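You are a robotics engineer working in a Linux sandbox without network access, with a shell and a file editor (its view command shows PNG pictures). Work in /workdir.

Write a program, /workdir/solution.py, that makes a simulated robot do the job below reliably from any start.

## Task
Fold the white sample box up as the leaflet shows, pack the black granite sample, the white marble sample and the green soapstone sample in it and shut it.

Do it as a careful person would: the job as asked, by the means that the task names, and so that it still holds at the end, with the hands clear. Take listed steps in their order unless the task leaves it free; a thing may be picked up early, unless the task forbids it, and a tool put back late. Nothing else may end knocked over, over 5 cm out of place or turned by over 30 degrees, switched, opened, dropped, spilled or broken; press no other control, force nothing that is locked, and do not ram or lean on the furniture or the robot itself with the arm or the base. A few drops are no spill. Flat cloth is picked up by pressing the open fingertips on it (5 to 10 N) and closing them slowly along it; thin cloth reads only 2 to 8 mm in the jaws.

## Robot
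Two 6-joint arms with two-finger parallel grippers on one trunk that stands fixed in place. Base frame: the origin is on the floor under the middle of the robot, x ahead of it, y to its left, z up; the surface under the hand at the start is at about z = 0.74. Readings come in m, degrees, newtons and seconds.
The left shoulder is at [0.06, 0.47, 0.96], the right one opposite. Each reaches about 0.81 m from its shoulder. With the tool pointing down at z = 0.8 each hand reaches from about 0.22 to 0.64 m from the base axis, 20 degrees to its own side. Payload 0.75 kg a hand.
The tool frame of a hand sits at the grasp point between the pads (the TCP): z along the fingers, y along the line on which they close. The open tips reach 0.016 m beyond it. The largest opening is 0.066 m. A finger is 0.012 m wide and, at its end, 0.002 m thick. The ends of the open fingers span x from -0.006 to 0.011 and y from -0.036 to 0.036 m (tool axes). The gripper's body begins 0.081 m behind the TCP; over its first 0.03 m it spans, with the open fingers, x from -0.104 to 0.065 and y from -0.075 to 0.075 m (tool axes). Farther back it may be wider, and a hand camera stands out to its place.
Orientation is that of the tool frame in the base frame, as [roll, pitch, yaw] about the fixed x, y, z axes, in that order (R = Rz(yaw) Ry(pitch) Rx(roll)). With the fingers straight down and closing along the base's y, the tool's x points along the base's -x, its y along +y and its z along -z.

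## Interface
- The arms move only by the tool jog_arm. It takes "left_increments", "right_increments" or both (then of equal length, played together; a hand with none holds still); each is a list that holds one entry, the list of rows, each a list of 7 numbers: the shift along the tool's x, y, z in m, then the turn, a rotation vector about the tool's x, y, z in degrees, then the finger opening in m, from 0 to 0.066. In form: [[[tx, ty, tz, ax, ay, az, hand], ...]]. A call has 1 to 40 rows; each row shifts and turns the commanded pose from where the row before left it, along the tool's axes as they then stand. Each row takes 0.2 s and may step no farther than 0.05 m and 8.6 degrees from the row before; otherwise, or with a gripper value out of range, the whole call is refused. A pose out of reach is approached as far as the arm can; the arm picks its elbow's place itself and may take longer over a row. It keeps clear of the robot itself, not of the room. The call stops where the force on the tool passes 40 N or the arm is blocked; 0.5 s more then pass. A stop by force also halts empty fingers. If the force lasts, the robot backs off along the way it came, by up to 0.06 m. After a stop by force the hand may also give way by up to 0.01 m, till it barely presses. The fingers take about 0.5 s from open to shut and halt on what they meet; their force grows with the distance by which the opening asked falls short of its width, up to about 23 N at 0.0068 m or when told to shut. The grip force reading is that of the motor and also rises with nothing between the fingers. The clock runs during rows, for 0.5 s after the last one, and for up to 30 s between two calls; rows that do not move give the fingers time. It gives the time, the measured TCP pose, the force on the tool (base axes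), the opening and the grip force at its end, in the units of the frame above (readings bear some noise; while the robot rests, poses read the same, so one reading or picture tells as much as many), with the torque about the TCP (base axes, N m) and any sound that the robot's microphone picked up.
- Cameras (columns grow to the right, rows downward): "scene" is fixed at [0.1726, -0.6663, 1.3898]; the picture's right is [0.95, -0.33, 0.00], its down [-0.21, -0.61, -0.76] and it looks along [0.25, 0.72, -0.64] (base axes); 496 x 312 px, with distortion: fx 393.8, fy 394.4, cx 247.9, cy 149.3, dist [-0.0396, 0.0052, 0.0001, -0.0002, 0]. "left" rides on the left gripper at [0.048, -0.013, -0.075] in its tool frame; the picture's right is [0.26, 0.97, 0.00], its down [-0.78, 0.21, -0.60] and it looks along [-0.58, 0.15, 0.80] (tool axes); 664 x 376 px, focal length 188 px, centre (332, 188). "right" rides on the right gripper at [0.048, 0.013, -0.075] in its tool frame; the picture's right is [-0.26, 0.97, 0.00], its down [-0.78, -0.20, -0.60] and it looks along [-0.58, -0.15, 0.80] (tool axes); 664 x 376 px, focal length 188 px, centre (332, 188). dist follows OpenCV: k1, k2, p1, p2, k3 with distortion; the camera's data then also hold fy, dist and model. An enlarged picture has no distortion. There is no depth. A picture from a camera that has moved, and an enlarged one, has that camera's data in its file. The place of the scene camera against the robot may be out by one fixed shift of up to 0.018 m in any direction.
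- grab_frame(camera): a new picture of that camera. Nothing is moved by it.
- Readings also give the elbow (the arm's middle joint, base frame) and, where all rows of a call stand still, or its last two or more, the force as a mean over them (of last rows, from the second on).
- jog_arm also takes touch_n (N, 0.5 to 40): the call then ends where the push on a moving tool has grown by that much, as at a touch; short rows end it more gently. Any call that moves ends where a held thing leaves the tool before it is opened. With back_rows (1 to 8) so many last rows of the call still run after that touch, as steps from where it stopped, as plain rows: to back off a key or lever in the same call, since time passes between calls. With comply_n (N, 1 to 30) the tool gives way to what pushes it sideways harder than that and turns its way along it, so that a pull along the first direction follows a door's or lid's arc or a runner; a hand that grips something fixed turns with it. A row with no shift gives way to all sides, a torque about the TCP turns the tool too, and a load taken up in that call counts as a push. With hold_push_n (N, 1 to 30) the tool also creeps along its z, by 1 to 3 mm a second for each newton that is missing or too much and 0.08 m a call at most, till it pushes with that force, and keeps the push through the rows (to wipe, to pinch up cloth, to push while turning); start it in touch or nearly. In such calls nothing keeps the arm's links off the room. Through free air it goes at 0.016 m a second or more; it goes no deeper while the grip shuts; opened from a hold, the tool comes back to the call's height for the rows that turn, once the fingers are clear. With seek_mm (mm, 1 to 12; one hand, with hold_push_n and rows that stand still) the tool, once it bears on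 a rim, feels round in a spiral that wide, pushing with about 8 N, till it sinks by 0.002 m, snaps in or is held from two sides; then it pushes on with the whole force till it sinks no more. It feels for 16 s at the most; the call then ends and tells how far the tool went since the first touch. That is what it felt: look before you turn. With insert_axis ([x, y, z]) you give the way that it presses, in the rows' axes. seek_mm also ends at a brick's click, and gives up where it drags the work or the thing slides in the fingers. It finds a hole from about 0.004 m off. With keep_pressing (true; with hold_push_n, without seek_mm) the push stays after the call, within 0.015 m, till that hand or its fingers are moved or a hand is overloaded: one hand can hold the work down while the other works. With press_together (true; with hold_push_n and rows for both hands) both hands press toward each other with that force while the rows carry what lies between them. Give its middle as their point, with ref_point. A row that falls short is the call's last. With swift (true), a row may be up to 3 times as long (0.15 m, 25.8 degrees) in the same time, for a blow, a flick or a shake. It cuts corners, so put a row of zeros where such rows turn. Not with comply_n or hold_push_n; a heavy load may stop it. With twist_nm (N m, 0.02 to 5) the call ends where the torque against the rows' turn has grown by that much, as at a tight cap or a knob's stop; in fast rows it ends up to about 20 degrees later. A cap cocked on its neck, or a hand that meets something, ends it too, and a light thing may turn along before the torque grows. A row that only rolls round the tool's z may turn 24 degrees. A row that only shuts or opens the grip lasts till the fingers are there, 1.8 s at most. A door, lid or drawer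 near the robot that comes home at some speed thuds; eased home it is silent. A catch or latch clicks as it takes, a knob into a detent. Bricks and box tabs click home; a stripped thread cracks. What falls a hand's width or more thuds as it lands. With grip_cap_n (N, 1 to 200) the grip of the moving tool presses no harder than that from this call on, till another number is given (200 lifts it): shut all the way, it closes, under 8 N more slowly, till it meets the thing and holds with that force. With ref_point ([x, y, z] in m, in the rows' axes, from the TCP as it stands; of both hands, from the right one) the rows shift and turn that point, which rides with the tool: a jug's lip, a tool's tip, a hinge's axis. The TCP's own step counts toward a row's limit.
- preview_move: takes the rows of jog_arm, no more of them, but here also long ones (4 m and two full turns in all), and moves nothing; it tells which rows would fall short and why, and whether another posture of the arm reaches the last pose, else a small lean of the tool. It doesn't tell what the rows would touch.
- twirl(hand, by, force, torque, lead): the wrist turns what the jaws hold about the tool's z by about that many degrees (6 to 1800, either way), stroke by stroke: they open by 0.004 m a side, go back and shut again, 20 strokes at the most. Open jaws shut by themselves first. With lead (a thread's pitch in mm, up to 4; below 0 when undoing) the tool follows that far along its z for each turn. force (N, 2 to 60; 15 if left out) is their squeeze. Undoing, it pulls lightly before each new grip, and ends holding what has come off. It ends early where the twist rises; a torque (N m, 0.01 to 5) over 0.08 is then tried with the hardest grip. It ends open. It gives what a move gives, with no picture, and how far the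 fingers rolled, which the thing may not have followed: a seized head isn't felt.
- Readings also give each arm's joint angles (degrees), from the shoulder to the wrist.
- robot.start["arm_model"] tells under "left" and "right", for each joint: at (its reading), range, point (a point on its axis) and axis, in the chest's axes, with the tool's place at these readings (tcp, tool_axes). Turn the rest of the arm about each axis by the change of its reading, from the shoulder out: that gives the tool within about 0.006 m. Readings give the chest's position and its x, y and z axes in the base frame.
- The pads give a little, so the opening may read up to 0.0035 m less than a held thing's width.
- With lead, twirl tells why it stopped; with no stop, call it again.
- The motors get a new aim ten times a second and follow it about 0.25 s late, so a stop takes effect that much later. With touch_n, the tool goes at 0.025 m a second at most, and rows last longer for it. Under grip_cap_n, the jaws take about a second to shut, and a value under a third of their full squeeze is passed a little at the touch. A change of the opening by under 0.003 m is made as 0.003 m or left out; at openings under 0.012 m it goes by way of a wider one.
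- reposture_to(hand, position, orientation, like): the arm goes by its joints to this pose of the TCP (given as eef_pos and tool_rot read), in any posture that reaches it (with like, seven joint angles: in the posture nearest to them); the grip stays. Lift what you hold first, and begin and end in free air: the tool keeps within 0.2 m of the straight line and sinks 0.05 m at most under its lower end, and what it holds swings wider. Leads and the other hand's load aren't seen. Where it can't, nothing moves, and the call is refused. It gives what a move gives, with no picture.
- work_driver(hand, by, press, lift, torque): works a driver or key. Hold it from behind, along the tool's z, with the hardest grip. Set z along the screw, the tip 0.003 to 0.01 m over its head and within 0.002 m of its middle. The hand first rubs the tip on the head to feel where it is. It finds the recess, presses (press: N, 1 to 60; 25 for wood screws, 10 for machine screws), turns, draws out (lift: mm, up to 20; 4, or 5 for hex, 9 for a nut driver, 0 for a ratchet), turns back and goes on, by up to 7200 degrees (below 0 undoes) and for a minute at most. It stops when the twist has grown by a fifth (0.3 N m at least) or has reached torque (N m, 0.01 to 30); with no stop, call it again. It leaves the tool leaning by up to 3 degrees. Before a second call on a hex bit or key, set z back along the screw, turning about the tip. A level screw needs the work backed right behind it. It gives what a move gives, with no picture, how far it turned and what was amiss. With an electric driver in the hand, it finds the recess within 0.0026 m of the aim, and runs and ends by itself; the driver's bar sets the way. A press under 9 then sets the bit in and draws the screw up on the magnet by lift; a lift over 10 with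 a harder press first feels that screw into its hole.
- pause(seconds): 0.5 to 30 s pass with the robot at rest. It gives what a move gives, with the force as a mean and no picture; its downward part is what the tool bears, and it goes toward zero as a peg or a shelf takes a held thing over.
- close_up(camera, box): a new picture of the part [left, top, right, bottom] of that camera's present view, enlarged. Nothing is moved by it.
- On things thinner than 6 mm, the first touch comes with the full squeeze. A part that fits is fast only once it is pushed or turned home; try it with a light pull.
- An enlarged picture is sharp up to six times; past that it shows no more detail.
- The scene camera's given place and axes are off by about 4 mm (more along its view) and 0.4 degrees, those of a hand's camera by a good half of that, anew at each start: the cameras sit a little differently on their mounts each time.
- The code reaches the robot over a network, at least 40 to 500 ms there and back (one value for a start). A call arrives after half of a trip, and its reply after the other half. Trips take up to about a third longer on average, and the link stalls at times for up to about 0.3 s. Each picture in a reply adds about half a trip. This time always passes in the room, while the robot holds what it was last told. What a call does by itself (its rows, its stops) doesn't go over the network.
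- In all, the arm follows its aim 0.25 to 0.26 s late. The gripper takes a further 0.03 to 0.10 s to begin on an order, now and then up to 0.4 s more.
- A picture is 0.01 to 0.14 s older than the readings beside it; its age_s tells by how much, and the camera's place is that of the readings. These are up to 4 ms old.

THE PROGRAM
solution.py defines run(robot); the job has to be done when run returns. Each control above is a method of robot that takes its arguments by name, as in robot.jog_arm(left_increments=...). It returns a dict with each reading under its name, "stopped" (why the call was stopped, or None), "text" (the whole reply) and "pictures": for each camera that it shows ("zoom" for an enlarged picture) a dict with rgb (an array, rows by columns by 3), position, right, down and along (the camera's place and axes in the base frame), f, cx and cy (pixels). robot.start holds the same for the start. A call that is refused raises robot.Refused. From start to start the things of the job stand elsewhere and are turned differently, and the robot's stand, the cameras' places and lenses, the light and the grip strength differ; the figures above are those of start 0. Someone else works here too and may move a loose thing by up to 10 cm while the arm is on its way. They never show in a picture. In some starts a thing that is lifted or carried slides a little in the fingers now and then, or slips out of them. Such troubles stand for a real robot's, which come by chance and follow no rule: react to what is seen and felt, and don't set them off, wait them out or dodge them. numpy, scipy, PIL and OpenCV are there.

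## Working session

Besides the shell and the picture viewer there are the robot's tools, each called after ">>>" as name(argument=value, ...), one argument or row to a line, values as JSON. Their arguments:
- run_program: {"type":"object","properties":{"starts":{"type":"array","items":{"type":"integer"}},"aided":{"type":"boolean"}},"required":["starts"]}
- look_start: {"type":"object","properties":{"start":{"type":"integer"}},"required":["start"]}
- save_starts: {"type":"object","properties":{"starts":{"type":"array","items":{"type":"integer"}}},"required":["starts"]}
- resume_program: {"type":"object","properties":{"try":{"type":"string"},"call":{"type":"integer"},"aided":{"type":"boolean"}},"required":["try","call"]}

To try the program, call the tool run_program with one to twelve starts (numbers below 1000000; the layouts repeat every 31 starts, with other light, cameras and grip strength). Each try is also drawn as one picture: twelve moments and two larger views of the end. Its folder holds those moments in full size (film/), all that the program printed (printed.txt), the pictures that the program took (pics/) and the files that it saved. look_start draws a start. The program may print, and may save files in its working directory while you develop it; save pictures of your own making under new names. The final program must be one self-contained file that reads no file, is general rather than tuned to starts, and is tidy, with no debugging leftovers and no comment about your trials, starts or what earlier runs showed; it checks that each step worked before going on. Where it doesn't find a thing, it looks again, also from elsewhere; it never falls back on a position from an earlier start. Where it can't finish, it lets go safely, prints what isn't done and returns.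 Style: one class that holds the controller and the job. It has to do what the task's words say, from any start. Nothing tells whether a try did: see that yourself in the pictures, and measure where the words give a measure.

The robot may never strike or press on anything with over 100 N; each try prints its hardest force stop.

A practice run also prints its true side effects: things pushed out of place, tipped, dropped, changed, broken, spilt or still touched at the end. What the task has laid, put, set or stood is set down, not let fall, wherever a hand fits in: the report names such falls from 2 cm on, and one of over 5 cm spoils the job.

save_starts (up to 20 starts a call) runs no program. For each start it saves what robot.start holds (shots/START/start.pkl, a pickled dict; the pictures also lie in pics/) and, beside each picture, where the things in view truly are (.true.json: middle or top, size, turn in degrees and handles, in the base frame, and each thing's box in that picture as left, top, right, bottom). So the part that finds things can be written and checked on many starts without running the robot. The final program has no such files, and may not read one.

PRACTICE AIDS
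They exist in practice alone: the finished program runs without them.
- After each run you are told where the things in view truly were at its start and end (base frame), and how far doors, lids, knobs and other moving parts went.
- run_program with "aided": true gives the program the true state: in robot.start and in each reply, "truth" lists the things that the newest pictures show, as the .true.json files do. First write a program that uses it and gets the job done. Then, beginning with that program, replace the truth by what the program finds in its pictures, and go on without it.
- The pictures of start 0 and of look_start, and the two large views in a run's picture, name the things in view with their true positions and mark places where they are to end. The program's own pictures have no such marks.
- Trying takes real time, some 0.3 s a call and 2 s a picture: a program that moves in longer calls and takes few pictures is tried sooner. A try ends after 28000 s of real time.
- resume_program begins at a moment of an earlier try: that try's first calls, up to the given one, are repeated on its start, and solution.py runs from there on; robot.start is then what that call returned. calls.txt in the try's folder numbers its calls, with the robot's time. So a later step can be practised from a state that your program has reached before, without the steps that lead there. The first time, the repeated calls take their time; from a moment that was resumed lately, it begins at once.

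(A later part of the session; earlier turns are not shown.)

```bash
cd /workdir && cat runs/035_start26/log.txt | tail -60; cat tools/lg.sh; cat src/40_fold.py
```

```text
256 t540 again:1335 travel L tip 27,-83,107 miss 2,-1,-7 F -1,1,-6 g30.2 front=51.3 top=41.7 inner=15.5 sideR=72.2 front earR=78.0 back earR=82.3 sideL=70.2 front earL=78.1 back earL=76.5 box 402,41,176 
257 t540 again:1335 sync left 
   seen 169 135 [405.9  41.2 175.2] {'front': 52, 'top': 42, 'inner': 16, 'sideR': 72, 'front earR': 78, 'back earR': 82, 'sideL': 70, 'front earL': 78, 'back earL': 76}
  choose right (0, -27, -1, 0) room 13.5 False False
258 t542 set_up:887 travel R tip 116,-2,62 miss 0,2,-7 F -4,-11,-5 g59.5 
259 t542 clamp:1039 set_up right 
   seen 140 104 [407.3  41.3 175.6] {'front': 52, 'top': 42, 'inner': 16, 'sideR': 72, 'front earR': 78, 'back earR': 82, 'sideL': 71, 'front earL': 78, 'back earL': 76}
260 t545 clamp:1040 move R tip 111,-3,10 miss -1,1,1 F 5,8,3 g59.5 
261 t557 clamp:1041 move R tip 108,-6,10 miss -3,-2,2 F -0,3,3 g2.6 front=50.1 sideR=88.1 front earR=85.6 box 406,40,175 
262 t558 clamp:1043 move R tip 109,-4,5 miss -3,-0,1 F -6,-10,19 g2.9 box 405,39,175 
  choose left (-20, 0, 1) room 13.9 False False
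263 t561 set_up:887 travel L tip -21,-101,112 miss -1,0,-1 F -10,6,-2 g14.0 
264 t561 tuck:1085 set_up left 
   seen 123 92 [406.5  42.8 175.1] {'front': 52, 'top': 42, 'inner': 16, 'sideR': 90, 'front earR': 78, 'back earR': 82, 'sideL': 70, 'front earL': 78, 'back earL': 76}
265 t563 tuck:1086 move L tip -22,-101,88 miss -2,1,5 F 1,1,3 g14.0 
266 t564 drive:896 move L tip -20,-98,77 miss -0,2,3 F -1,0,3 g17.9 
267 t566 drive:896 move L tip -17,-79,57 miss 3,5,4 F 7,-6,6 g44.2 front=69.8 top=60.2 inner=20.7 front earR=87.8 front earL=91.1 
268 t568 drive:896 move L tip -17,-60,43 miss 3,3,2 F 7,-4,8 g48.6 front=89.4 top=68.3 inner=22.9 front earR=89.6 sideL=84.2 front earL=128.1 
269 t569 drive:896 move L tip -17,-56,40 miss 3,3,10 F 12,-6,18 g42.1 top=73.5 inner=24.5 sideL=91.8 front earL=132.5 
270 t570 drive:896 move L tip -17,-53,42 miss 3,6,20 F 15,-6,24 g35.1 front earL=131.4 
271 t572 drive:896 move L tip -17,-52,43 miss 3,10,25 F 18,-6,27 g34.1 top=71.2 inner=28.5 
272 t573 drive:896 move L tip -18,-53,44 miss 2,14,30 F 19,-5,30 g34.1 inner=29.7 
273 t574 drive:896 move L tip -17,-53,44 miss 3,15,30 F 9,-3,24 g34.1 top=70.1 
274 t574 tuck:1094 set_gap L tip -17,-53,44 miss 3,15,30 F 7,-1,25 g34.1 front earL=130.6 
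275 t575 tuck:1095 set_gap L tip -17,-53,44 miss 3,15,30 F 7,-2,25 g34.1 
276 t577 tuck:1096 move L tip -18,-71,69 miss 2,-3,-5 F 1,1,-6 g29.9 front=74.2 top=50.4 inner=18.0 front earR=88.3 sideL=72.9 front earL=85.2 
277 t577 again:1337 sync left 
   seen 56 31 [407.4  40.4 174.9] {'front': 74, 'top': 51, 'inner': 18, 'sideR': 89, 'front earR': 88, 'back earR': 82, 'sideL': 73, 'front earL': 85, 'back earL': 76}
278 t579 let_go:851 move R tip 109,-3,6 miss -2,1,-2 F -3,-5,-4 g2.6 front=72.6 front earL=83.4 box 404,38,175 
279 t580 let_go:852 set_gap R tip 111,-3,6 miss -1,1,-2 F -5,-9,-5 g50.2 front=70.2 sideR=72.4 front earR=82.3 sideL=70.5 front earL=81.7 box 404,35,175 
280 t582 let_go:853 move R tip 111,-2,59 miss -1,2,-6 F -1,0,-5 g50.2 front=65.2 top=49.3 front earR=80.2 front earL=79.4 box 403,28,174 
281 t582 again:1337 sync left box 403,27,174 
   seen 67 40 [405.6  29.3 174.4] {'front': 65, 'top': 49, 'inner': 18, 'sideR': 72, 'front earR': 80, 'back earR': 82, 'sideL': 71, 'front earL': 79, 'back earL': 76}
282 t584 _run_module_as_main:203 _run_code front=62.4 top=47.8 front earR=79.0 front earL=78.1 box 403,23,174 
#!/bin/bash
# compact log: lg.sh run[_startS] [from] [to]
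r=$1; [[ $r == *_* ]] && d=/workdir/runs/$(printf %03d ${r%_*})_start${r#*_} || d=$(ls -d /workdir/runs/$(printf %03d $r)_* | head -1)
sed -E 's/^([0-9]+) t[0-9]+ [a-zA-Z_]+:[0-9]+ (move|drive)?/\1/; s/\{.*//; s/ \(the readings.*//; s/the force on the tool passed its limit/F/' $d/log.txt | awk -v a=${2:-0} -v b=${3:-99999} '$1+0>0{n=$1+0} n>=a&&n<=b' | grep -E "=|choose|roll|!!|TROUB|LOST|box |drive|#" | sed 's/  */ /g' | cut -c1-150

    # ---------------------------------------------------------------- strokes: one hand folds, the other holds

    def crease(self, name, folds=None):
        """A frame in a panel, on its crease: x toward the free edge, z off the inner face."""
        _, pivot, axis = PANELS[name][:3]
        axis = np.r_[axis, 0.0]
        return self.panel_poses(folds)[name] @ frame(np.c_[np.cross(EZ, axis), -axis, EZ],
                                                     np.r_[np.array(pivot) * MM, CARD / 2])

    def rate(self, hand, stroke):
        """The clearance of each of a stroke's ways for this hand."""
        ways, far = stroke["ways"], self.others(hand) if stroke.get("held") else ()
        q, room = self.readings_for(hand, ways)
        room = 0.2 * (room.min(1) - 2 * DEG) - (np.abs(np.diff(q, axis=1)).max((1, 2)) > 90 * DEG)
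        for k, (gap, folds) in enumerate(zip(stroke["gaps"], stroke["folds"])):
            for points, spare in ((self.card_points(folds, stroke["touched"]), 0.0), (self.card_points(folds), 0.07)):
                alive = np.flatnonzero(room > -8 * MM)
                if len(alive):
                    room[alive] = np.minimum(room[alive], self.room(hand, ways[alive, k], gap, points, far, spare, False))
        return room

    def choose(self, stroke):
        """The best hand and way for a stroke, the pose in which the other hand holds the card down, and the clearance."""
        ranked = []
        for hand in stroke.get("hands", HANDS):
            room = self.rate(hand, stroke)
            merit = np.minimum(room, AMPLE) - stroke["cost"] - 0.02 * (room < 0)
            merit -= 0.3 * MM * np.abs(self.readings_for(hand, stroke["ways"][:, 0])[0][:, 5] - self.goal[hand][5])
            ranked += [(merit[k], room[k], hand, k) for k in np.argsort(-merit)[:20:4]]
        ranked.sort(reverse=True)
        if not stroke.get("holds") or ranked[0][1] < -8 * MM:
            return ranked[0][2], ranked[0][3], None, ranked[0][1]
        axes = self.attitudes(48, 12)
        poses = np.concatenate([self.poses_at(self.spot(x, y, 3), axes) for x, y in stroke["holds"]])
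        near = np.vstack([self.card_points(folds) for folds in stroke["folds"][::len(stroke["folds"]) // 2]])
        options, best = {}, None
        for merit, room, hand, k in ranked:
            if best is not None and merit + AMPLE < best[0] + 1.5 * MM:
                break
            holder = OTHER[hand]
            if holder not in options:
                holds = poses if self.holding is None or self.holding[0] != holder else np.r_[[self.holding[1]], poses]
                cost = 4 * MM * (1 + holds[:, 2, 2])
                cost += 0.4 * MM * np.abs(self.readings_for(holder, holds)[0][:, 5] - self.goal[holder][5])
                cost[:len(holds) - len(poses)] = -2 * MM
                free = self.room(holder, holds, 0.0, near)
                keep = np.argsort(cost - np.minimum(free, AMPLE))[:max(1, (free > -2 * MM).sum())]
                options[holder] = holds[keep], cost[keep], free[keep]
            holds, cost, free = options[holder]
            swept = np.vstack([self.arm_points(hand, pose, gap) for pose, gap in zip(stroke["ways"][k], stroke["gaps"])])
            swept = swept[np.unique(np.round(swept / 0.012), axis=0, return_index=True)[1]]
            for part in np.array_split(np.arange(len(holds)), 1 + len(holds) // 150):
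                clear = np.minimum(free[part], self.room(holder, holds[part], 0.0, (), swept, reach=False))
                total = merit + np.minimum(clear, AMPLE) - cost[part] - 0.02 * (clear < 0)
                if best is None or total.max() > best[0]:
                    best = total.max(), hand, k, holds[part][total.argmax()], min(room, clear[total.argmax()])
                if clear.max() >= min(AMPLE, free[part].min()):
                    break
        return best[1:]

    def drag(self, x, y, yaw):
        """Slides the blank to a new place, with one hand pressing on its base and one on its lid."""
        self.let_go()
        here, there = self.box(), frame(turn(EZ * yaw), (x, y, TABLE))
        axes, near, paths, swept = self.attitudes(48, 12), self.card_points(), {}, ()
        lid_hand = "left" if here[1, 1] > 0 else "right"
        for hand, point in ((OTHER[lid_hand], (0, -25, 3)), (lid_hand, (0, 185, 3))):
            ways = np.stack([between(here, there, share) @ np.linalg.inv(here) @ self.poses_at(self.spot(*point), axes)
                             for share in np.linspace(0, 1, 4)], 1)
            room = np.min([self.room(hand, ways[:, 0], 0.0, near, swept)] + [self.room(hand, ways[:, k], 0.0) for k in (1, 2, 3)], 0)
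            q = self.readings_for(hand, ways)[0]
            cost = 4 * MM * (1 + ways[:, 0, 2, 2]) + 0.4 * MM * np.abs(q[:, 0, 5] - self.goal[hand][5])
            k = np.argmax(np.minimum(room, AMPLE) - cost - (np.ptp(q[..., 5], axis=1) > np.pi))
            if room[k] < 0:
                raise Trouble("the hands cannot reach to slide the blank")
            paths[hand], swept = ways[k], self.arm_points(hand, ways[k, 0], 0.0)
        for hand, path in paths.items():
            self.make_way(hand, raised(path[0], 15 * MM), 0.0)
            self.travel(hand, raised(path[0], 15 * MM), 0.0)
        pushes = {hand: 4 * unit(path[-1, :3, 3] - path[0, :3, 3]) - 14 * EZ for hand, path in paths.items()}
        self.move_both({h: [raised(p[0], 2 * MM), p[0]] for h, p in paths.items()}, 0.005,
                       pushes=dict.fromkeys(HANDS, [0 * EZ, -14 * EZ]))
        length = max(np.linalg.norm(path[-1, :3, 3] - path[0, :3, 3]) for path in paths.values())
        shares = np.linspace(0, 1, 3 + int(length / 0.008))[1:]
        self.move_both({h: [between(here, there, share) @ np.linalg.inv(here) @ p[0] for share in shares]
                        for h, p in paths.items()}, 1.0, pushes=pushes)
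        self.move_both({h: [p[-1], raised(p[-1], 0.04)] for h, p in paths.items()}, 0.012)
        self.state[BOX_AT:BOX_AT + 3] = x, y, yaw
        self.doubt_box(6 * MM, 2 * DEG)

    def let_go(self):
        """Lifts the hand that holds the card down."""
        if self.holding is not None:
            (hand, pose), self.holding = self.holding, None
            clamped = self.opening(hand) > 0.5 * MM and self.reply[hand + "_grip_force"] > 3
            if clamped:
                self.move(hand, [raised(pose, 3 * MM)] * 2)
                self.set_gap(hand, 0.05)
            self.move(hand, [pose, raised(pose, (60 if clamped else 25) * MM)], 0.012)

    def park(self, hand):
        """Takes a hand out of the way, to its own side."""
        if self.holding is not None and self.holding[0] == hand:
            self.let_go()
        self.travel(hand, frame(DOWN, (0.33, -0.33 * MIRROR[hand], 0.97)))

    def make_way(self, hand, pose, gap):
        """Parks the other hand if it is where this one has to go."""
        poses = np.reshape([pose, raised(pose, 0.06)], (-1, 4, 4))
        if self.room(hand, poses, gap, (), self.others(hand), reach=False).min() < 0:
            self.park(OTHER[hand])

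    def set_up(self, build):
        """Places both hands for a stroke and looks from there. Returns the hand, its poses and the stroke."""
        for _ in range(3):
            stroke = build()
            hand, k, hold, room = self.choose(stroke)
            log("  choose", hand, stroke["tags"][k], "room %.1f" % (room / MM), hold is not None and carry(np.linalg.inv(self.box()) @ hold, TIP) / MM, hold is not None and self.box()[:3, :3].T @ hold[:3, 2] * 10)
            if room < -2 * MM:
                break
            holder, first, gap = OTHER[hand], stroke["ways"][k, 0], stroke["gaps"][0]
            if stroke.get("held"):
                pass
            elif hold is None:
                self.let_go()
                self.make_way(hand, stroke["ways"][k], gap)
            elif self.holding is None or not np.allclose(hold, self.holding[1]) or not self.load[holder].any():
                self.let_go()
                self.make_way(holder, raised(hold, 15 * MM), 0.0)
                self.travel(holder, raised(hold, 15 * MM), 0.0)
                self.move(holder, [raised(hold, 2 * MM), hold], 0.005, push=[0 * EZ, -HOLD_DOWN * EZ])
                self.holding = holder, hold
            self.travel(hand, first, gap)
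            self.doubt_box(2 * MM, 0.6 * DEG)
            self.observe(self.take(hand))
            stroke = build()
            if self.rate(hand, dict(stroke, ways=stroke["ways"][k:k + 1]))[0] > -4 * MM:
                return hand, stroke["ways"][k], stroke
        raise Trouble("the hands have no room to work on the box")

    def drive(self, hand, poses, pushes, step, at=TIP, gap=None, **options):
        return self.move(hand, poses, step, gap, pushes, at=at, **options)

    @staticmethod
    def straddle(flat, points, rolls, leans, flip, offsets):
        """Poses of a hand that closes across a crease, with the lowest corner of one fingertip at these points.

        The hand rolls over the parent panel and leans along the crease (degrees); offsets lead outward from the
        middle of the hand to that fingertip.
        """
        rolls, leans = np.broadcast_arrays(rolls, leans)
        axes = Rotation.from_euler("xy", np.c_[leans, -rolls], degrees=True).as_matrix() @ np.c_[flip * EY, flip * EX, -EZ]
        corner = TIP + np.outer(4.5 * MM * np.clip(-axes[:, 2, 0] * 8, -1, 1), EX) + np.outer(flip * offsets, EY)
        return flat @ Job.poses_at(np.array(points), axes, corner)

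    def pinch_stroke(self, name):
        """One fingertip stands on the parent panel, the other presses on the free edge, and the hand rolls over."""
        flat, width = self.crease(name, {name: 0.0}), WIDTH[name]
        inside = OPEN - 4.5 * MM - width
        rolls = np.r_[-4.2, -4.2, -2.8, 1, 5, 10, 15, 21, 27, [33] * (name == "inner")]
        lever = inside * np.sin(rolls * DEG)
        gaps = inside * np.cos(rolls * DEG) + np.sqrt(width ** 2 - lever ** 2)
        angles = np.maximum(rolls + np.arcsin(lever / width) / DEG, 0)
        gaps[:3] = OPEN
        ways, cost, tags = [], [], []
        for along, lean, flip, upright in itertools.product(ALONG[name], range(-40, 41, 8), (1, -1), (0, 0.5)):
            points = np.tile([-inside, along * MM, CARD / 2], (len(rolls), 1))
            points[0, 2] += 0.025
            way = self.straddle(flat, points, rolls, lean * (1 - upright * rolls.clip(0) / rolls[-1]), flip, -gaps / 2)
            ways.append(np.r_[way, [raised(way[-1], 0.03)]])
            cost.append((0.08 * abs(lean) + 0.02 * abs(along - ALONG[name][0]) + 3 * upright) * MM)
            tags.append((along, lean, flip, upright))
        return dict(ways=np.array(ways), cost=np.array(cost), gaps=np.r_[gaps, OPEN], touched=(name,), tags=tags,
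                    folds=[{name: angle} for angle in np.r_[angles, angles[-1] / 2]], out=flat[:3, 0])

    def pinch(self, name):
        """Gives a flat panel its first bend, so that its edge stays off the table."""
        hand, poses, stroke = self.set_up(lambda: self.pinch_stroke(name))
        across, force = EY * np.sign(poses[0, :3, 1] @ stroke["out"]) * OPEN, PINCH_PUSH

        def press(path, step, share, gap=None, ramp=1.0):
            nonlocal force
            done = self.move(hand, path, step, gap, np.outer(ramp, -force * EZ - PINCH_BIAS * stroke["out"]),
                             at=TIP - (share - 0.5) * across)
            short = np.clip(PINCH_PUSH + 2 - self.force(hand)[2], -4, 10) * done
            force += 0.8 * short
            log("     roll %.1f grip %.1f force %.0f" % (np.arcsin(unit(across) @ self.tool(hand)[2, :3]) / DEG, self.reply[hand + "_grip_force"], force))
            return done, short

        self.move(hand, raised(poses[1], 6 * MM), 0.01, free=True)
        self.settle(hand, raised(poses[1], 6 * MM), 1.5 * MM)
        if abs(press(poses[[1, 1, 1, 2]], 0.004, 0.65, ramp=[0.3, 0.7, 1, 1])[1]) > 3:
            press(poses[[2, 2]], 0.004, 0.65)
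        self.set_gap(hand, OPEN - 14 * MM, grip_cap_n=PINCH_GRIP)
        for part, step in ((poses[3:5], 0.0007), (poses[5:7], 0.0007), (poses[7:-1], 0.0009)):
            if self.reply[hand + "_grip_force"] < 3 or not press(part, step, 0.95, self.opening(hand) - 10 * MM)[0]:
                break
        reached = self.true_chain(hand, self.goal[hand])[0]
        self.move(hand, [reached] * 3, 0.01, OPEN, np.outer([0.5, 0.2, 0], -force * EZ * self.load[hand].any()))
        self.move(hand, raised(reached, 0.03), 0.012, grip_cap_n=200)
        return hand

    def hook_stroke(self, name, schedule, alongs, holds):
        """A stroke in which the inner face of an open finger takes a panel's free edge through a schedule of folds."""
        flat = self.crease(name, dict.fromkeys(NAMES, 0.0))
        out, side = flat[:3, 0], flat[:3, 1]
        first = np.clip(self.edge_height(name, schedule[0]) - 1 * MM, 3 * MM, HOOK_DEPTH)
        tips, pushes, rises = [], [], []
        for folds in schedule:
            panel = self.crease(name, folds)
            axial, normal = panel[:3, 0], panel[:3, 2]
            rise = (np.arctan2(axial[2], axial @ out) / DEG + 90) % 360 - 90
            down = axial if rise > 90 + HOOK_ROLL else turn(side * -HOOK_ROLL * DEG) @ EZ
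            tips.append(carry(panel, (WIDTH[name], 0, -CARD / 2)) - np.interp(rise, (45, 80), (first, HOOK_DEPTH)) * down)
            share = np.interp(rise, (45, 65), (1, 0))
            pushes.append(normal * (3 + 2 * share) - share * HOOK_PUSH * unit(axial + out))
            rises.append(rise)
        start = tips[0] + 6 * MM * out
        tips = np.array([start + 0.035 * EZ, start + 4 * MM * EZ, start - 2 * MM * out, *tips,
                         tips[-1] + 0.03 * EZ - 8 * MM * normal])
        rises = np.array(rises[:1] * 3 + rises + rises[-1:])
        gaps = np.interp(rises, (60, 125, 170), (HOOK_GAP, 0.032, 0.016))
        ways, cost, tags = [], [], []
        for along, lean, flip, late in itertools.product(alongs, range(-45, 46, 9), (1, -1), (0, -15, 15)):
            rolls = HOOK_ROLL + late * np.clip((rises - 90) / 30, 0, 1)
            ways.append(self.straddle(flat, carry(np.linalg.inv(flat), tips) + along * MM * EY, rolls, lean, flip, gaps / 2))
            cost.append((0.06 * abs(lean) + 0.02 * abs(along - alongs[0]) + 0.05 * abs(late)) * MM)
            tags.append((along, lean, flip, late))
        return dict(ways=np.array(ways), cost=np.array(cost), gaps=gaps, pushes=pushes, holds=holds,
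                    folds=schedule[:1] * 3 + schedule + schedule[-1:], touched=(name,), out=out, tags=tags)

    def edge_height(self, name, folds=None):
        return carry(self.crease(name, folds), (WIDTH[name], 0, -CARD / 2))[2] - TABLE

    @staticmethod
    def sweep(first, last):
        return np.linspace(first, last, 2 + int(abs(last - first) / 15))

    def lift_stroke(self, name, now=None):
        """The stroke that folds a panel whose edge is off the table."""
        now = now or {panel: self.fold(panel) for panel in (name, "front", "top")}
        end = 1 if name[-1] == "R" else -1
        if name == "inner":
            bent = now["top"] + now["inner"]
            keys = [(angle, bent + (max(bent, 24) - bent) * min(1, (angle - now["front"]) / 20))
                    for angle in np.linspace(now["front"], 96, 8)]
            schedule = [dict(front=angle, top=bent / 2, inner=bent / 2) for angle, bent in keys]
            return self.hook_stroke(name, schedule, (0, 22, -22), [(x, y) for x in (0, 40, -40) for y in (-5, 20)])
        last = 178 if "side" not in name else 98 if self.fold("front ear" + name[-1]) > 45 else 150
        schedule = [{name: angle} for angle in self.sweep(now[name], last)]
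        if "side" in name:
            holds = [(end * x, y) for x in (10, -25) for y in (-40, 0, 40)]
        elif "wing" in name:
            holds = [(end * x, y) for x in (10, -25) for y in (135, 165, 200)]
        else:
            holds = [(x, y) for x in (0, 40, -40, 70, -70) for y in (172, 195)]
        return self.hook_stroke(name, schedule, ALONG[name], holds)

    def hook(self, name):
        """Folds a panel by its raised edge, well past the angle at which it is to rest."""
        hand, poses, stroke = self.set_up(lambda: self.lift_stroke(name))
        at = TIP + EY * np.sign(poses[0, :3, 1] @ stroke["out"]) * HOOK_GAP / 2
        self.move(hand, poses[1], 0.01, free=True)
        self.move(hand, poses[[2, 3, 3]], 0.004, push=np.outer([0, 0.5, 1], -HOOK_PUSH * stroke["out"]), at=at)
        for k in range(4, len(poses) - 1, self.STEP):
            e = min(k + self.STEP, len(poses) - 1)
            self.drive(hand, poses[k:e], stroke["pushes"][k - 3:e - 3], 0.005, at, stroke["gaps"][k:e])
        self.drive(hand, poses[-1], None, 0.012)
        return hand

    def clamp_stroke(self, name, hands):
        """The open fingers come down astride a side, leaning toward the lid."""
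        flat, end = self.crease(name, {name: 0.0}), 1 if name[-1] == "R" else -1
        points = np.array([(4, 0, 65), (4, 0, 35), (0, 0, 5)]) * MM
        tags = list(itertools.product((0, 20, -20, 40, -40), range(-45, 46, 9), (1, -1), (0, 5)))
        ways = [self.straddle(flat, points + along * MM * EY, np.full(3, roll), lean, flip, np.zeros(3))
                for along, lean, flip, roll in tags]
        ways = np.array(ways)
        leaning = ways[:, 0, :3, 2] @ self.box()[:3, 1]
        cost = (8 * np.abs(leaning + 0.45) + np.abs(tags) @ (0.04, 0, 0, 0.4)) * MM
        return dict(ways=ways, cost=cost, gaps=[0.06] * 3, folds=[{}] * 3, touched=(name,), hands=hands, tags=tags)

    def clamp(self, name, hands=HANDS):
        """Squeezes a side upright and holds the box down by it."""
        hand, poses, _ = self.set_up(lambda: self.clamp_stroke(name, hands))
        self.move(hand, poses[1:], 0.012, free=True)
        self.move(hand, [poses[-1]] * 6, gap=np.linspace(0.05, 0, 6))
        hold = raised(poses[-1], -4 * MM)
        self.move(hand, [hold] * 2, push=np.outer([0.5, 1], -HOLD_DOWN * EZ))
        self.holding = hand, hold
        return hand

    def tuck_stroke(self):
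        """One finger of an open hand rolls the inner wall over and down, while the other comes down behind the front wall."""
        flat, front = self.crease("front", dict(front=0.0)), self.fold("front")
        top, inner = self.fold("top"), self.fold("inner")
        if top + inner < 45:
            keys = [(front, top, inner, 27, 2), (92, top, inner, 27, 5), (92, 30, inner + 10, 27, 10),
                    (92, 55, inner + 12, 27, 10), (92, 78, inner + 12, 27, 10)]
        else:
            keys = [(front, top, inner, 35, 1), (front + 5, 75, inner + 10, 35, 4), (80, 75, 30, 36, 7), (85, 75, 45, 36, 8),
                    (88, 75, 62, 35, 8), (89, 80, 72, 34, 8)]
        schedule = [dict(zip(("front", "top", "inner"), key)) for key in keys]
        panels = [np.linalg.inv(flat) @ self.crease("inner", folds) for folds in schedule]
        tips = [carry(panel, (key[3] * MM, 0, -CARD / 2)) for panel, key in zip(panels, keys)]
        pushes = [key[4] * flat[:3, :3] @ panel[:3, 2] for panel, key in zip(panels, keys)]
        start = np.array([max(carry(panels[0], (WIDTH["inner"], 0, 0))[0], tips[0][0]) + 10 * MM, 0, tips[0][2]])
        if len(keys) == 5:
            tips = np.array([start + 0.035 * EZ, start, *tips, tips[-1] + 0.04 * EZ + 0.02 * EX])
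            rolls, gaps = np.full(8, -20.0), np.full(8, 0.044)
        else:
            start = tips[0] + (0.004, 0, 0.008)
            tips = np.array([start + 0.03 * EZ, start, *tips, (-0.016, 0, 0.012)])
            rolls = np.array([-14.0] * 5 + [-12, -7, -3, 0])
            backs = np.array([carry(np.linalg.inv(flat) @ self.crease("front", folds), (0.045, 0, -CARD / 2))[0] for folds in schedule])
            gaps = np.minimum((np.r_[backs[0], backs[0], backs, backs[-1]] + (8, 8, 8, 7, 5, 2, 1, 1, 1) * np.array(MM) - tips[:, 0] - 2 * MM) / np.cos(rolls * DEG), OPEN)
        hand, held = OTHER[self.holding[0]], carry(np.linalg.inv(flat), self.holding[1][:3, 3])[1]
        ways, cost, tags = [], [], []
        for along, lean, flip in itertools.product(range(-60, 61, 20), range(-36, 37, 9), (1, -1)):
            axes = flat[:3, :3] @ Rotation.from_rotvec(np.outer(-rolls * DEG, EY)).as_matrix()
            axes = axes @ turn(EX * lean * DEG) @ np.c_[flip * EY, flip * EX, -EZ]
            corner = TIP + EX * 4.5 * MM * np.clip(-axes[0, 2, 0] * 8, -1, 1) - np.outer(flip * (gaps / 2 + 2 * MM), EY)
            ways.append(self.poses_at(carry(flat, tips + along * MM * EY), axes, corner))
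            cost.append(0.06 * abs(lean) * MM + 0.05 * abs(along * MM - 0.35 * held))
            tags.append((along, lean, flip))
        return dict(ways=np.array(ways), cost=np.array(cost), gaps=gaps, pushes=pushes + pushes[-1:], tags=tags,
                    folds=schedule[:1] * 2 + schedule + schedule[-1:], touched=("front", "top", "inner"),
                    hands=[hand], held=True)

    def tuck(self):
        hand, poses, stroke = self.set_up(self.tuck_stroke)
        self.move(hand, poses[1], 0.012, stroke["gaps"][1], free=True)
        for k in range(2, len(poses), self.STEP):
            self.drive(hand, poses[k:k + self.STEP], stroke["pushes"][k - 2:k - 2 + self.STEP], 0.007, gap=stroke["gaps"][k:k + self.STEP])
        if len(poses) == 8:
            return hand
        squeeze = poses[-1].copy()
        squeeze[:3, 3] += self.box()[:3, 1] * (-68 * MM - carry(np.linalg.inv(self.box()) @ squeeze, TIP)[1])
        self.drive(hand, squeeze, None, 0.003, gap=0.0)
        self.set_gap(hand, 0.0)
        self.set_gap(hand, 0.03)
        self.move(hand, raised(squeeze, 0.06), 0.015)
        return hand

    def touch(self, name, folds, point, axes):
        """Poses in which the shut fingers touch a panel's outer face with their tips by a point of its crease's frame.

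        Also returns where on the panel they touch, in that frame.
        """
        rim = np.array([(4.5 + sx * np.interp(back, *np.array(FINGER).T[[0, 1]]),
                         sy * np.interp(back, *np.array(FINGER).T[[0, 2]]), 16 - back)
                        for back in range(0, 57, 2) for sx in (1, -1) for sy in (1, -1)]) * MM
        panel = self.crease(name, folds)
        poses = self.poses_at(carry(panel, np.insert(point, 2, -CARD / 2, -1)), axes)
        rim = rim @ axes.transpose(0, 2, 1) + poses[:, None, :3, 3]
        local = carry(np.linalg.inv(self.panel_poses(folds)[name]), rim)
        depth = np.where(self.outside_by(name, local[..., :2]) < 0, local[..., 2], -1)
        poses[:, :3, 3] -= depth.max(1).clip(0)[:, None] * panel[:3, 2]
        return poses, carry(np.linalg.inv(panel), rim[np.arange(len(rim)), depth.argmax(1)])

    def poke_stroke(self, name, schedule, points, axes):
        """A stroke in which the shut fingers push a panel through a schedule of folds."""
        ways = [self.touch(name, folds, point, axes)[0] for folds, point in zip(schedule, points)]
        pushes = [self.crease(name, folds)[:3, 2] for folds in schedule]
        first, last = ways[0].copy(), ways[-1].copy()
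        first[:, :3, 3] -= 6 * MM * pushes[0]
        last[:, :3, 3] -= 14 * MM * pushes[-1]
        ways = np.stack([raised(first, 0.04), first, *ways, last, raised(last, 0.035)], 1)
        return dict(ways=ways, gaps=[0.0] * ways.shape[1], pushes=pushes, touched=(name,),
                    folds=schedule[:1] * 2 + schedule + schedule[-1:] * 2, tags=(axes[:, :, 2] @ self.box()[:3, :3] * 10))

    def ear_stroke(self, name):
        """The tips push an ear round, at first low down and far out, where that tips its side the least."""
        end, wall, side = (1 if name[-1] == "R" else -1), (1 if name.startswith("back") else -1), "side" + name[-1]
        first, rest, axes = self.fold(name), self.fold(side), self.attitudes(60, 12)
        angles = np.linspace(first, 150, 9)
        schedule = [{name: first}] + [{name: angle, side: np.interp(angle, (0, 45, 90, 150), (86, 84, rest, rest - 8))}
                                      for angle in angles]
        points = [(np.interp(angle, (45, 90), (44, 38)) - 3 * wall, end * wall * np.interp(angle, (30, 75), (11, 5)))
                  for angle in np.r_[first, angles]]
        stroke = self.poke_stroke(name, schedule, np.array(points) * MM, axes)
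        contact = self.touch(name, {name: 15, side: 86}, np.array(points[0]) * MM, axes)[1]
        tipping = (23.5 * MM - end * wall * contact[:, 1]) / contact[:, 0]
        stroke["tags"] = np.c_[stroke["tags"], 10 * tipping]
        return dict(stroke, cost=20 * MM * tipping.clip(0.3) + 6 * MM * (1 + axes[:, 2, 2]),
                    holds=[(end * x, wall * y) for x in (0, -35) for y in (-30, 0)])

    def poke(self, build):
        hand, poses, stroke = self.set_up(build)
        self.move(hand, poses[1], 0.012, free=True)
        for k in range(2, len(poses) - 2, self.STEP):
            self.drive(hand, poses[k:min(k + self.STEP, len(poses) - 2)], stroke["pushes"][k - 2:k - 2 + self.STEP], 0.008)
        self.drive(hand, poses[-2:], None, 0.012)
        return hand
```

View /workdir/runs/035_start26/film.png

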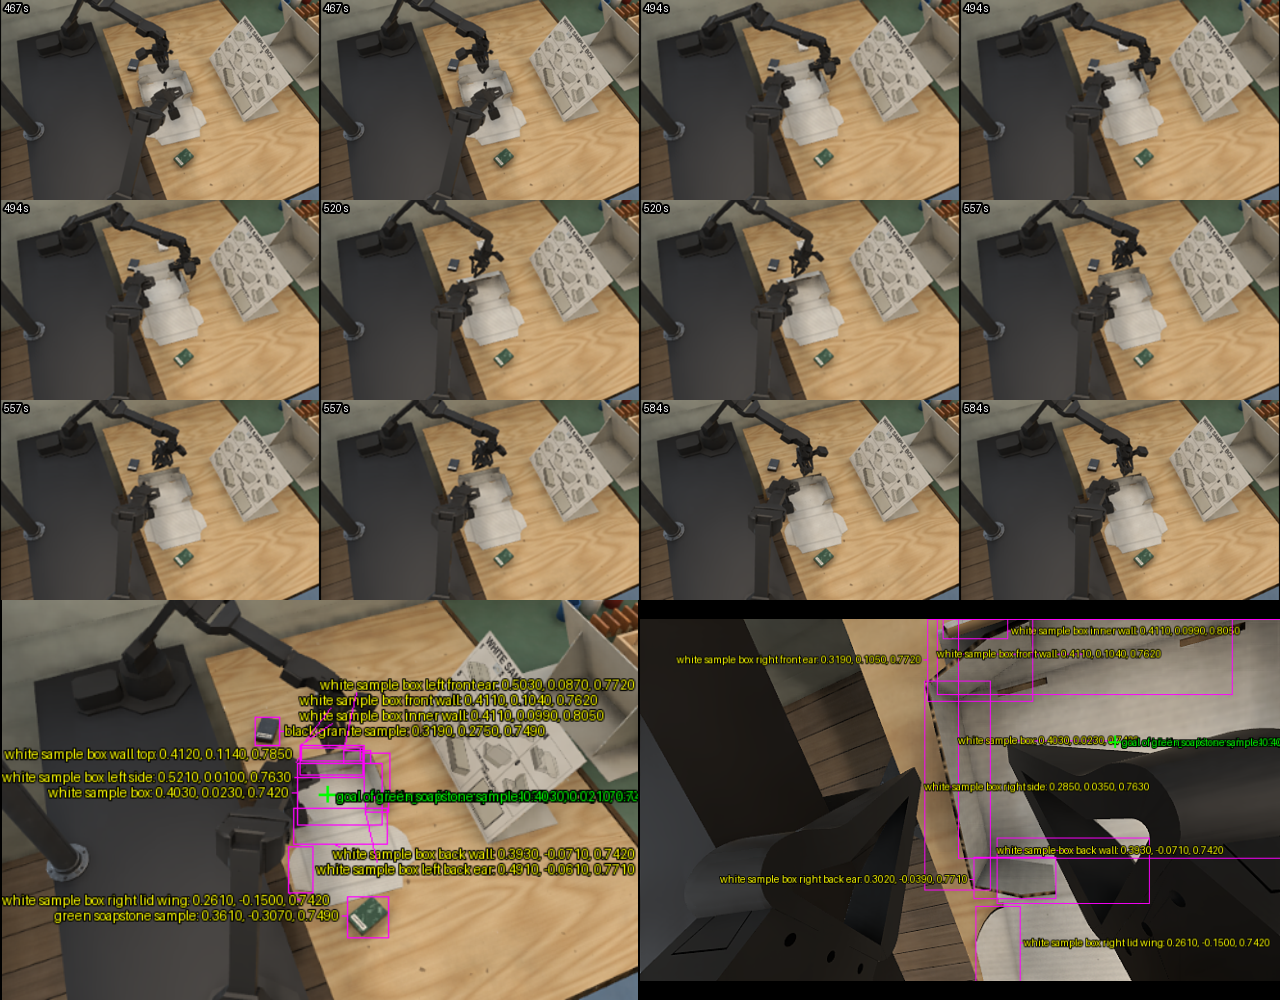

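```bash
cd /workdir && cat src/00_head.py src/10_arm.py
```

```text
"""Folds a roll-end mailer box from its flat blank, packs three stone samples in it and shuts it."""

import itertools

import cv2
import numpy as np
from scipy.spatial.transform import Rotation

MM = 0.001
DEG = np.pi / 180
TABLE = 0.74
CARD = 3 * MM
STONE = np.array([75, 50, 18]) * MM
HANDS = ("left", "right")
OTHER = {"left": "right", "right": "left"}
EX, EY, EZ = np.eye(3)
DOWN = np.diag([-1.0, 1.0, -1.0])

# The arms: links, joint stiffness (N m / rad) and the half width of each joint's friction band.
MIRROR = {"left": -1.0, "right": 1.0}
UPPER_ARM, UPPER_ARM_BEND, FOREARM, WRIST_TO_TCP = 0.30585, 11.23 * DEG, 0.3, 0.1998
JOINTS = [0, 1, 3, 4, 5, 6]
STIFFNESS = np.array([72.0, 280.0, 230.0, 52.0, 52.0, 22.0])
FRICTION_BAND = np.array([0.3, 0.7, 0.45, 0.2, 0.15, 0.3]) * DEG
OPEN = 0.066
TIP = np.array([4.5, 0.0, 16.0]) * MM
MOUNT = {"left": ([47.7, -12.65, -75.0], [-31.16, -24.0, 72.44]),
         "right": ([47.7, 12.65, -75.0], [-25.68, -33.39, 100.79])}

# The shape of a hand in its tool frame, in mm: blocks by their corners, and a finger by its
# half width and its thickness at several distances from its end. The robot's own body is a slab.
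HAND_BLOCKS = (((-20, -75, -106), (30, 75, -76)), ((30, -34, -95), (65, 34, -69)),
               ((-106, -22, -145), (-20, 22, -97)), ((-32, -36, -220), (36, 36, -100)))
FINGER = ((0, 5, 2), (20, 12, 10), (40, 19, 19), (58, 28, 25), (74, 30, 25))
BODY_FRONT, BODY_TOP = 0.185, 0.87

# The blank in mm, lying flat: x along the box, y toward the lid. R is the side at +x, L the side at -x.
# Each panel: parent, a point of its crease, the crease's axis, its outline and which edges of that are not cut.
PANELS = {
    "base": (None, (0, 0), (1, 0), [(-111.5, -71.5), (111.5, -71.5), (111.5, 71.5), (-111.5, 71.5)], (0, 1, 2, 3)),
    "front": ("base", (0, -71.5), (-1, 0),
              [(-111.5, -71.5), (111.5, -71.5), (113, -76), (113, -116.5), (-113, -116.5), (-113, -76)], (0, 3)),
    "top": ("front", (0, -116.5), (-1, 0),
            [(-108.6, -116.5), (108.6, -116.5), (108.6, -123.4), (-108.6, -123.4)], (0, 2)),
    "inner": ("top", (0, -123.4), (-1, 0),
              [(-108.6, -123.4), (108.6, -123.4), (106, -166.5), (79, -166.5), (77, -169.5), (46, -169.5),
               (44, -166.5), (-44, -166.5), (-46, -169.5), (-77, -169.5), (-79, -166.5), (-106, -166.5)], (0,)),
    "back": ("base", (0, 71.5), (1, 0), [(-111.5, 71.5), (111.5, 71.5), (111.5, 116.6), (-111.5, 116.6)], (0, 2)),
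    "lid": ("back", (0, 116.6), (1, 0),
            [(-107.3, 116.6), (107.3, 116.6), (107.3, 249.8), (-107.3, 249.8)], (0, 1, 2, 3)),
    "flap": ("lid", (0, 249.8), (1, 0), [(-102.3, 249.8), (102.3, 249.8), (90.8, 286.3), (-90.8, 286.3)], (0,)),
}
for _end, _s in (("R", 1), ("L", -1)):
    for _name, _parent, _pivot, _axis, _outline, _uncut in (
            ("side", "base", (111.5, 0), (0, -_s),
             [(111.5, 68.2), (111.5, -68.2), (156.6, -68.2), (156.6, 68.2)], (0, 1, 3)),
            ("front ear", "side" + _end, (135, -68.2), (-1, 0),
             [(114.9, -68.2), (154.8, -68.2), (154.8, -105.5), (144.8, -126), (114.9, -126)], (0,)),
            ("back ear", "side" + _end, (135, 68.2), (1, 0),
             [(114.9, 68.2), (154.8, 68.2), (154.8, 100.5), (145, 119.5), (114.9, 119.5)], (0,)),
            ("wing", "lid", (107.3, 183), (0, -_s),
             [(107.3, 242.7), (107.3, 122.5), (114.5, 124), (120.3, 128), (127, 135), (135, 147), (143.7, 163),
              (143.7, 228)], (0,))):
        PANELS[_name + _end] = (_parent, (_s * _pivot[0], _pivot[1]), _axis,
                                [(_s * x, y) for x, y in _outline], _uncut)
NAMES = list(PANELS)
WIDTH = {name: width * MM for name, width in (("sideR", 45.1), ("sideL", 45.1), ("front", 45.0), ("inner", 43.1),
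                                              ("wingR", 36.4), ("wingL", 36.4), ("flap", 36.5))}
ALONG = {"sideR": (0, 25, -25, 50, -50), "sideL": (0, 25, -25, 50, -50), "inner": (0, 22, -22, 92, -92),
         "wingR": (12, 32, -8), "wingL": (-12, -32, 8), "flap": (0, 35, -35, 70, -70)}
PINCH_PUSH, PINCH_BIAS, PINCH_GRIP = 22.0, 3.5, 15.0
HOOK_DEPTH, HOOK_PUSH = 11 * MM, 5.0
SLOT = (43.5, 80.0, -67.7, -62.7)

# Strokes: the force that holds the card down, the roll and opening of a hooking hand, and a clearance that is ample.
HOLD_DOWN, HOOK_ROLL, HOOK_GAP, AMPLE = 22.0, -6.0, 0.045, 8 * MM

# Where the estimated quantities lie in the state vector.
ARM_AT = {"left": 0, "right": 15}     # six joint offsets, camera shift, camera turn, shift of the stand
SCENE_AT, SHAKE_AT, BOX_AT, FOLD_AT = 30, 36, 42, 45
STATE_SIZE = FOLD_AT + len(NAMES)


class Trouble(Exception):
    """A step cannot be done as things stand."""


def turn(vector):
    """The rotation matrix of a rotation vector."""
    return cv2.Rodrigues(np.array(vector, float))[0]


def turn_vector(matrix):
    return Rotation.from_matrix(matrix).as_rotvec()


def frame(axes=np.eye(3), origin=(0, 0, 0)):
    pose = np.eye(4)
    pose[:3, :3], pose[:3, 3] = axes, origin
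    return pose


def raised(poses, height):
    poses = np.array(poses)
    poses[..., 2, 3] += height
    return poses


def carry(pose, points):
    """Points given in a frame, in that frame's parent."""
    return np.asarray(points) @ pose[:3, :3].T + pose[:3, 3]


def unit(vector):
    return np.asarray(vector, float) / (np.linalg.norm(vector, axis=-1, keepdims=True) + 1e-12)


def between(a, b, share):
    """The pose a share of the way from a to b."""
    return frame(a[:3, :3] @ turn(share * turn_vector(a[:3, :3].T @ b[:3, :3])),
                 a[:3, 3] + share * (b[:3, 3] - a[:3, 3]))


def sample(image, pixels):
    return cv2.remap(image, pixels[..., 0].astype("f4"), pixels[..., 1].astype("f4"), cv2.INTER_LINEAR,
                     borderMode=cv2.BORDER_REPLICATE)


class Job:
    """The controller of both arms, the estimate of the box, and the steps of the job."""

    def __init__(self, robot):
        self.robot = robot
        start = robot.start
        self.shoulder = {h: np.array(start["arm_model"][h]["point"][1]) + start["chest position"] for h in HANDS}
        self.limits = np.array(start["arm_model"]["left"]["range"])[JOINTS] * DEG
        self.state = np.zeros(STATE_SIZE)
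        arm = [1.5 * DEG] * 6 + [3 * MM] * 3 + [0.3 * DEG] * 3 + [1 * MM] * 3
        self.cov = np.diag(np.square(2 * arm + [10 * MM] * 3 + [0.4 * DEG] * 3 + [0] * (STATE_SIZE - SHAKE_AT)))
        self.joints, self.reply = {}, None
        self.note(start)
        self.command = {h: self.read_pose(start, h) for h in HANDS}
        self.gap = {h: OPEN for h in HANDS}
        self.heading = {h: np.zeros(6) for h in HANDS}
        self.goal = {h: self.joints[h].copy() for h in HANDS}
        self.load = {h: np.zeros(6) for h in HANDS}
        self.band = {h: np.c_[np.zeros(6), FRICTION_BAND] for h in HANDS}
        self.band_cov = {h: np.array([np.diag([(0.4 * DEG) ** 2, (0.4 * w) ** 2]) for w in FRICTION_BAND])
                         for h in HANDS}
        self.seen_at = {h: self.joints[h].copy() for h in HANDS}
        self.edges, self.skin = self.model_edges(), self.model_skin()
        self.leaflet, self.stones, self.holding = None, {}, None

    # ---------------------------------------------------------------- the arms

    def chain(self, hand, q):
        """The tool's pose at these joint angles, with a point on each joint's axis and the axis."""
        s = MIRROR[hand]
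        waist = turn(EZ * s * q[0])
        fore = waist @ turn(EY * (q[1] + q[2] - np.pi / 2))
        rolled = fore @ turn(EX * s * q[3])
        last = rolled @ turn(EY * q[4]) @ turn(EX * s * q[5])
        shoulder = self.shoulder[hand]
        elbow = shoulder + UPPER_ARM * (waist @ turn(EY * (q[1] + UPPER_ARM_BEND)))[:, 2]
        wrist = elbow + FOREARM * fore[:, 0]
        pose = frame(np.c_[-last[:, 2], last[:, 1], last[:, 0]], wrist + WRIST_TO_TCP * last[:, 0])
        return (pose, np.array([shoulder, shoulder, elbow, wrist, wrist, wrist]),
                np.array([s * EZ, waist[:, 1], waist[:, 1], s * fore[:, 0], rolled[:, 1], s * last[:, 0]]))

    def solve(self, hand, poses):
        """The joint angles of one or many tool poses, and by how much they keep inside the joints' ranges."""
        s = MIRROR[hand]
        wrist = poses[..., :3, 3] - WRIST_TO_TCP * poses[..., :3, 2] - self.shoulder[hand]
        azimuth = np.arctan2(wrist[..., 1], wrist[..., 0])
        out, up = np.hypot(wrist[..., 0], wrist[..., 1]), wrist[..., 2]
        span = np.hypot(out, up)
        rise = np.arctan2(up, out)
        at_shoulder = np.arccos(np.clip((span ** 2 + UPPER_ARM ** 2 - FOREARM ** 2) / (2 * span * UPPER_ARM), -1, 1))
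        at_wrist = np.arccos(np.clip((span ** 2 + FOREARM ** 2 - UPPER_ARM ** 2) / (2 * span * FOREARM), -1, 1))
        lean, dip = np.pi / 2 - rise - at_shoulder - UPPER_ARM_BEND, at_wrist - rise
        ca, sa, cd, sd = np.cos(azimuth), np.sin(azimuth), np.cos(dip), np.sin(dip)
        fore = np.stack([np.stack([ca * cd, sa * cd, -sd], -1), np.stack([-sa, ca, 0 * ca], -1),
                         np.stack([ca * sd, sa * sd, cd], -1)], -2)
        m = fore @ poses[..., :3, :3]
        q = np.stack([s * azimuth, lean, dip - lean + np.pi / 2, s * np.arctan2(m[..., 1, 2], -m[..., 2, 2]),
                      np.arccos(np.clip(m[..., 0, 2], -1, 1)), s * np.arctan2(m[..., 0, 1], -m[..., 0, 0])], -1)
        room = np.minimum(q - self.limits[:, 0], self.limits[:, 1] - q).min(-1)
        return q, np.minimum(room, np.minimum(at_shoulder + at_wrist - 12 * DEG, q[..., 4] - 12 * DEG))

    @staticmethod
    def read_pose(reply, hand):
        return frame(Rotation.from_euler("xyz", reply[hand + "_tool_rot"], degrees=True).as_matrix(),
                     reply[hand + "_eef_pos"])

    def note(self, reply):
        self.reply = reply
        for hand in HANDS:
            self.joints[hand] = self.solve(hand, self.read_pose(reply, hand))[0]

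    def true_chain(self, hand, q=None):
        """As chain, for the joint readings q, corrected by what the pictures have shown."""
        own = self.state[ARM_AT[hand]:]
        pose, points, axes = self.chain(hand, (self.joints[hand] if q is None else q) + own[:6])
        pose[:3, 3] += own[12:15]
        return pose, points + own[12:15], axes

    def tool(self, hand):
        return self.true_chain(hand)[0]

    def readings_for(self, hand, poses):
        """The joint readings at which the tool truly has these poses, and the room left in the joints."""
        own = self.state[ARM_AT[hand]:]
        shifted = np.array(poses)
        shifted[..., :3, 3] -= own[12:15]
        q, room = self.solve(hand, shifted)
        return q - own[:6], room

    def force(self, hand):
        return np.array(self.reply[hand + "_wrist_force"])

    def opening(self, hand):
        return self.reply[hand + "_finger_gap"]

    def waypoints(self, hand, poses, step, push=None, gap=None, at=TIP):
        """Joint goals, joint loads and openings, one per row, along true poses; the last rows are short.

        push (a force) and gap are given once, or once for each pose.
        """
        pushes = np.broadcast_to(np.zeros(3) if push is None else push, (len(poses), 3))
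        gaps = np.broadcast_to(self.gap[hand] if gap is None else gap, len(poses))
        here, path, along = self.true_chain(hand, self.goal[hand])[0], [], []
        for k, pose in enumerate(poses):
            swing = np.linalg.norm(turn_vector(here[:3, :3].T @ pose[:3, :3]))
            length = max(np.linalg.norm(pose[:3, 3] - here[:3, 3]), swing * min(0.22, step / (2.5 * DEG)))
            count = int(np.ceil(max(length / step, swing / (6.5 * DEG), 1e-3)))
            shares = list(np.arange(1, count + 1) / count)
            if k == len(poses) - 1 and length / count > 6 * MM:
                shares[-1:] = [1 - 0.4 / count, 1 - 0.1 / count, 1]
            path += [between(here, pose, share) for share in shares]
            along += [k - 1 + share for share in shares]
            here = pose
        q, room = self.readings_for(hand, np.array(path))
        if room.min() < 0 or np.abs(np.diff(np.vstack([self.goal[hand], q]), axis=0)).max() > 60 * DEG:
            raise Trouble(f"the {hand} hand cannot reach along its way")
        keys, points = np.arange(len(poses)), []
        for angles, place in zip(q, along):
            pose, centres, axes = self.chain(hand, angles)
            force = [np.interp(place, keys, column) for column in pushes.T]
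            points.append((angles, np.cross(axes, carry(pose, at) - centres) @ force / STIFFNESS,
                           np.interp(place, keys, gaps), np.array(force)))
        return points

    def rows_for(self, hand, points):
        """Rows that lead each joint by its friction band and load, so that it arrives at its goal."""
        rows, last = [], np.where(self.load[hand] == 0, self.joints[hand], self.goal[hand])
        for q, load, gap, *_ in points:
            moved = np.abs(q - last) > 0.04 * DEG
            self.heading[hand] = np.where(moved, np.sign(q - last), self.heading[hand])
            last = np.where(moved, q, last)
            lead = self.band[hand][:, 0] + self.heading[hand] * self.band[hand][:, 1]
            wanted = np.clip(q + lead + load, self.limits[:, 0] + DEG, self.limits[:, 1] - DEG)
            pose, before = self.chain(hand, wanted)[0], self.command[hand]
            count = int(np.ceil(max(np.linalg.norm(pose[:3, 3] - before[:3, 3]) / 0.048, 1e-3,
                                    np.linalg.norm(turn_vector(before[:3, :3].T @ pose[:3, :3])) / (8.4 * DEG))))
            for k in range(count):
                after = between(before, pose, (k + 1) / count)
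                step = np.linalg.inv(self.command[hand]) @ after
                rows.append([*map(float, step[:3, 3]), *map(float, turn_vector(step[:3, :3]) / DEG), float(gap)])
                self.command[hand] = after
            self.goal[hand], self.load[hand], self.gap[hand] = q, load, gap
        return rows

    def play(self, rows, **options):
        """Sends rows for one or both hands. Tells whether all were played; if not, starts afresh from the readings."""
        length = max(len(r) for r in rows.values())
        rows = {h: r + [[0.0] * 6 + r[-1][6:]] * (length - len(r)) for h, r in rows.items()}
        for first in range(0, length, 40):
            reply = self.robot.jog_arm(**{h + "_increments": [r[first:first + 40]] for h, r in rows.items()},
                                       **options)
            self.note(reply)
            if reply["stopped"] or "out of reach" in reply["text"]:
                for hand in HANDS:
                    self.command[hand], self.goal[hand] = self.read_pose(reply, hand), self.joints[hand].copy()
                    self.load[hand] = np.zeros(6)
                return False
        return True

    def learn_friction(self, hand, before):
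        """After a move through free air: how far each moving joint came to rest behind its command."""
        trail = self.solve(hand, self.command[hand])[0] - self.joints[hand]
        travel = self.joints[hand] - before
        for j in range(6):
            cov = self.band_cov[hand][j]
            cov[0, 0] += (0.004 * np.linalg.norm(travel[1:5])) ** 2 + (0.03 * DEG) ** 2
            if travel[j] * self.heading[hand][j] > 0.15 * DEG:
                row = np.array([1.0, self.heading[hand][j]])
                gain = cov @ row / (row @ cov @ row + (0.15 * DEG) ** 2)
                self.band[hand][j] += gain * np.clip(trail[j] - row @ self.band[hand][j], -DEG, DEG)
                self.band[hand][j, 1] = max(self.band[hand][j, 1], 0.0)
                cov -= np.outer(gain, row @ cov)

    def move(self, hand, poses, step=0.03, gap=None, push=None, free=False, at=TIP, **options):
        """Takes the tool along true poses. push is a force for the tips to exert; free says that nothing is touched."""
        return self.move_both({hand: poses}, step, {hand: gap}, {hand: push}, free, at, **options)

    def move_both(self, paths, step=0.03, gaps=None, pushes=None, free=False, at=TIP, **options):
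        before = dict(self.joints)
        points = {h: self.waypoints(h, np.reshape(p, (-1, 4, 4)), step, (pushes or {}).get(h), (gaps or {}).get(h), at)
                  for h, p in paths.items()}
        rows = {hand: self.rows_for(hand, points[hand]) for hand in paths}
        done = self.play(rows, **options)
        if done and free:
            for hand in paths:
                self.learn_friction(hand, before[hand])
        return done

    def miss(self, hand, pose):
        """From where the tips would be in this pose to where they are."""
        return carry(self.tool(hand), TIP) - carry(pose, TIP)

    def settle(self, hand, pose, within=1 * MM):
        """Brings the tips exactly to a pose in free air."""
        for _ in range(3):
            if np.linalg.norm(self.miss(hand, pose)) < within:
                break
            self.move(hand, pose, 0.006, free=True)

    def set_gap(self, hand, gap, **options):
        self.gap[hand] = gap
        return self.play({hand: [[0.0] * 6 + [float(gap)]]}, **options)
```

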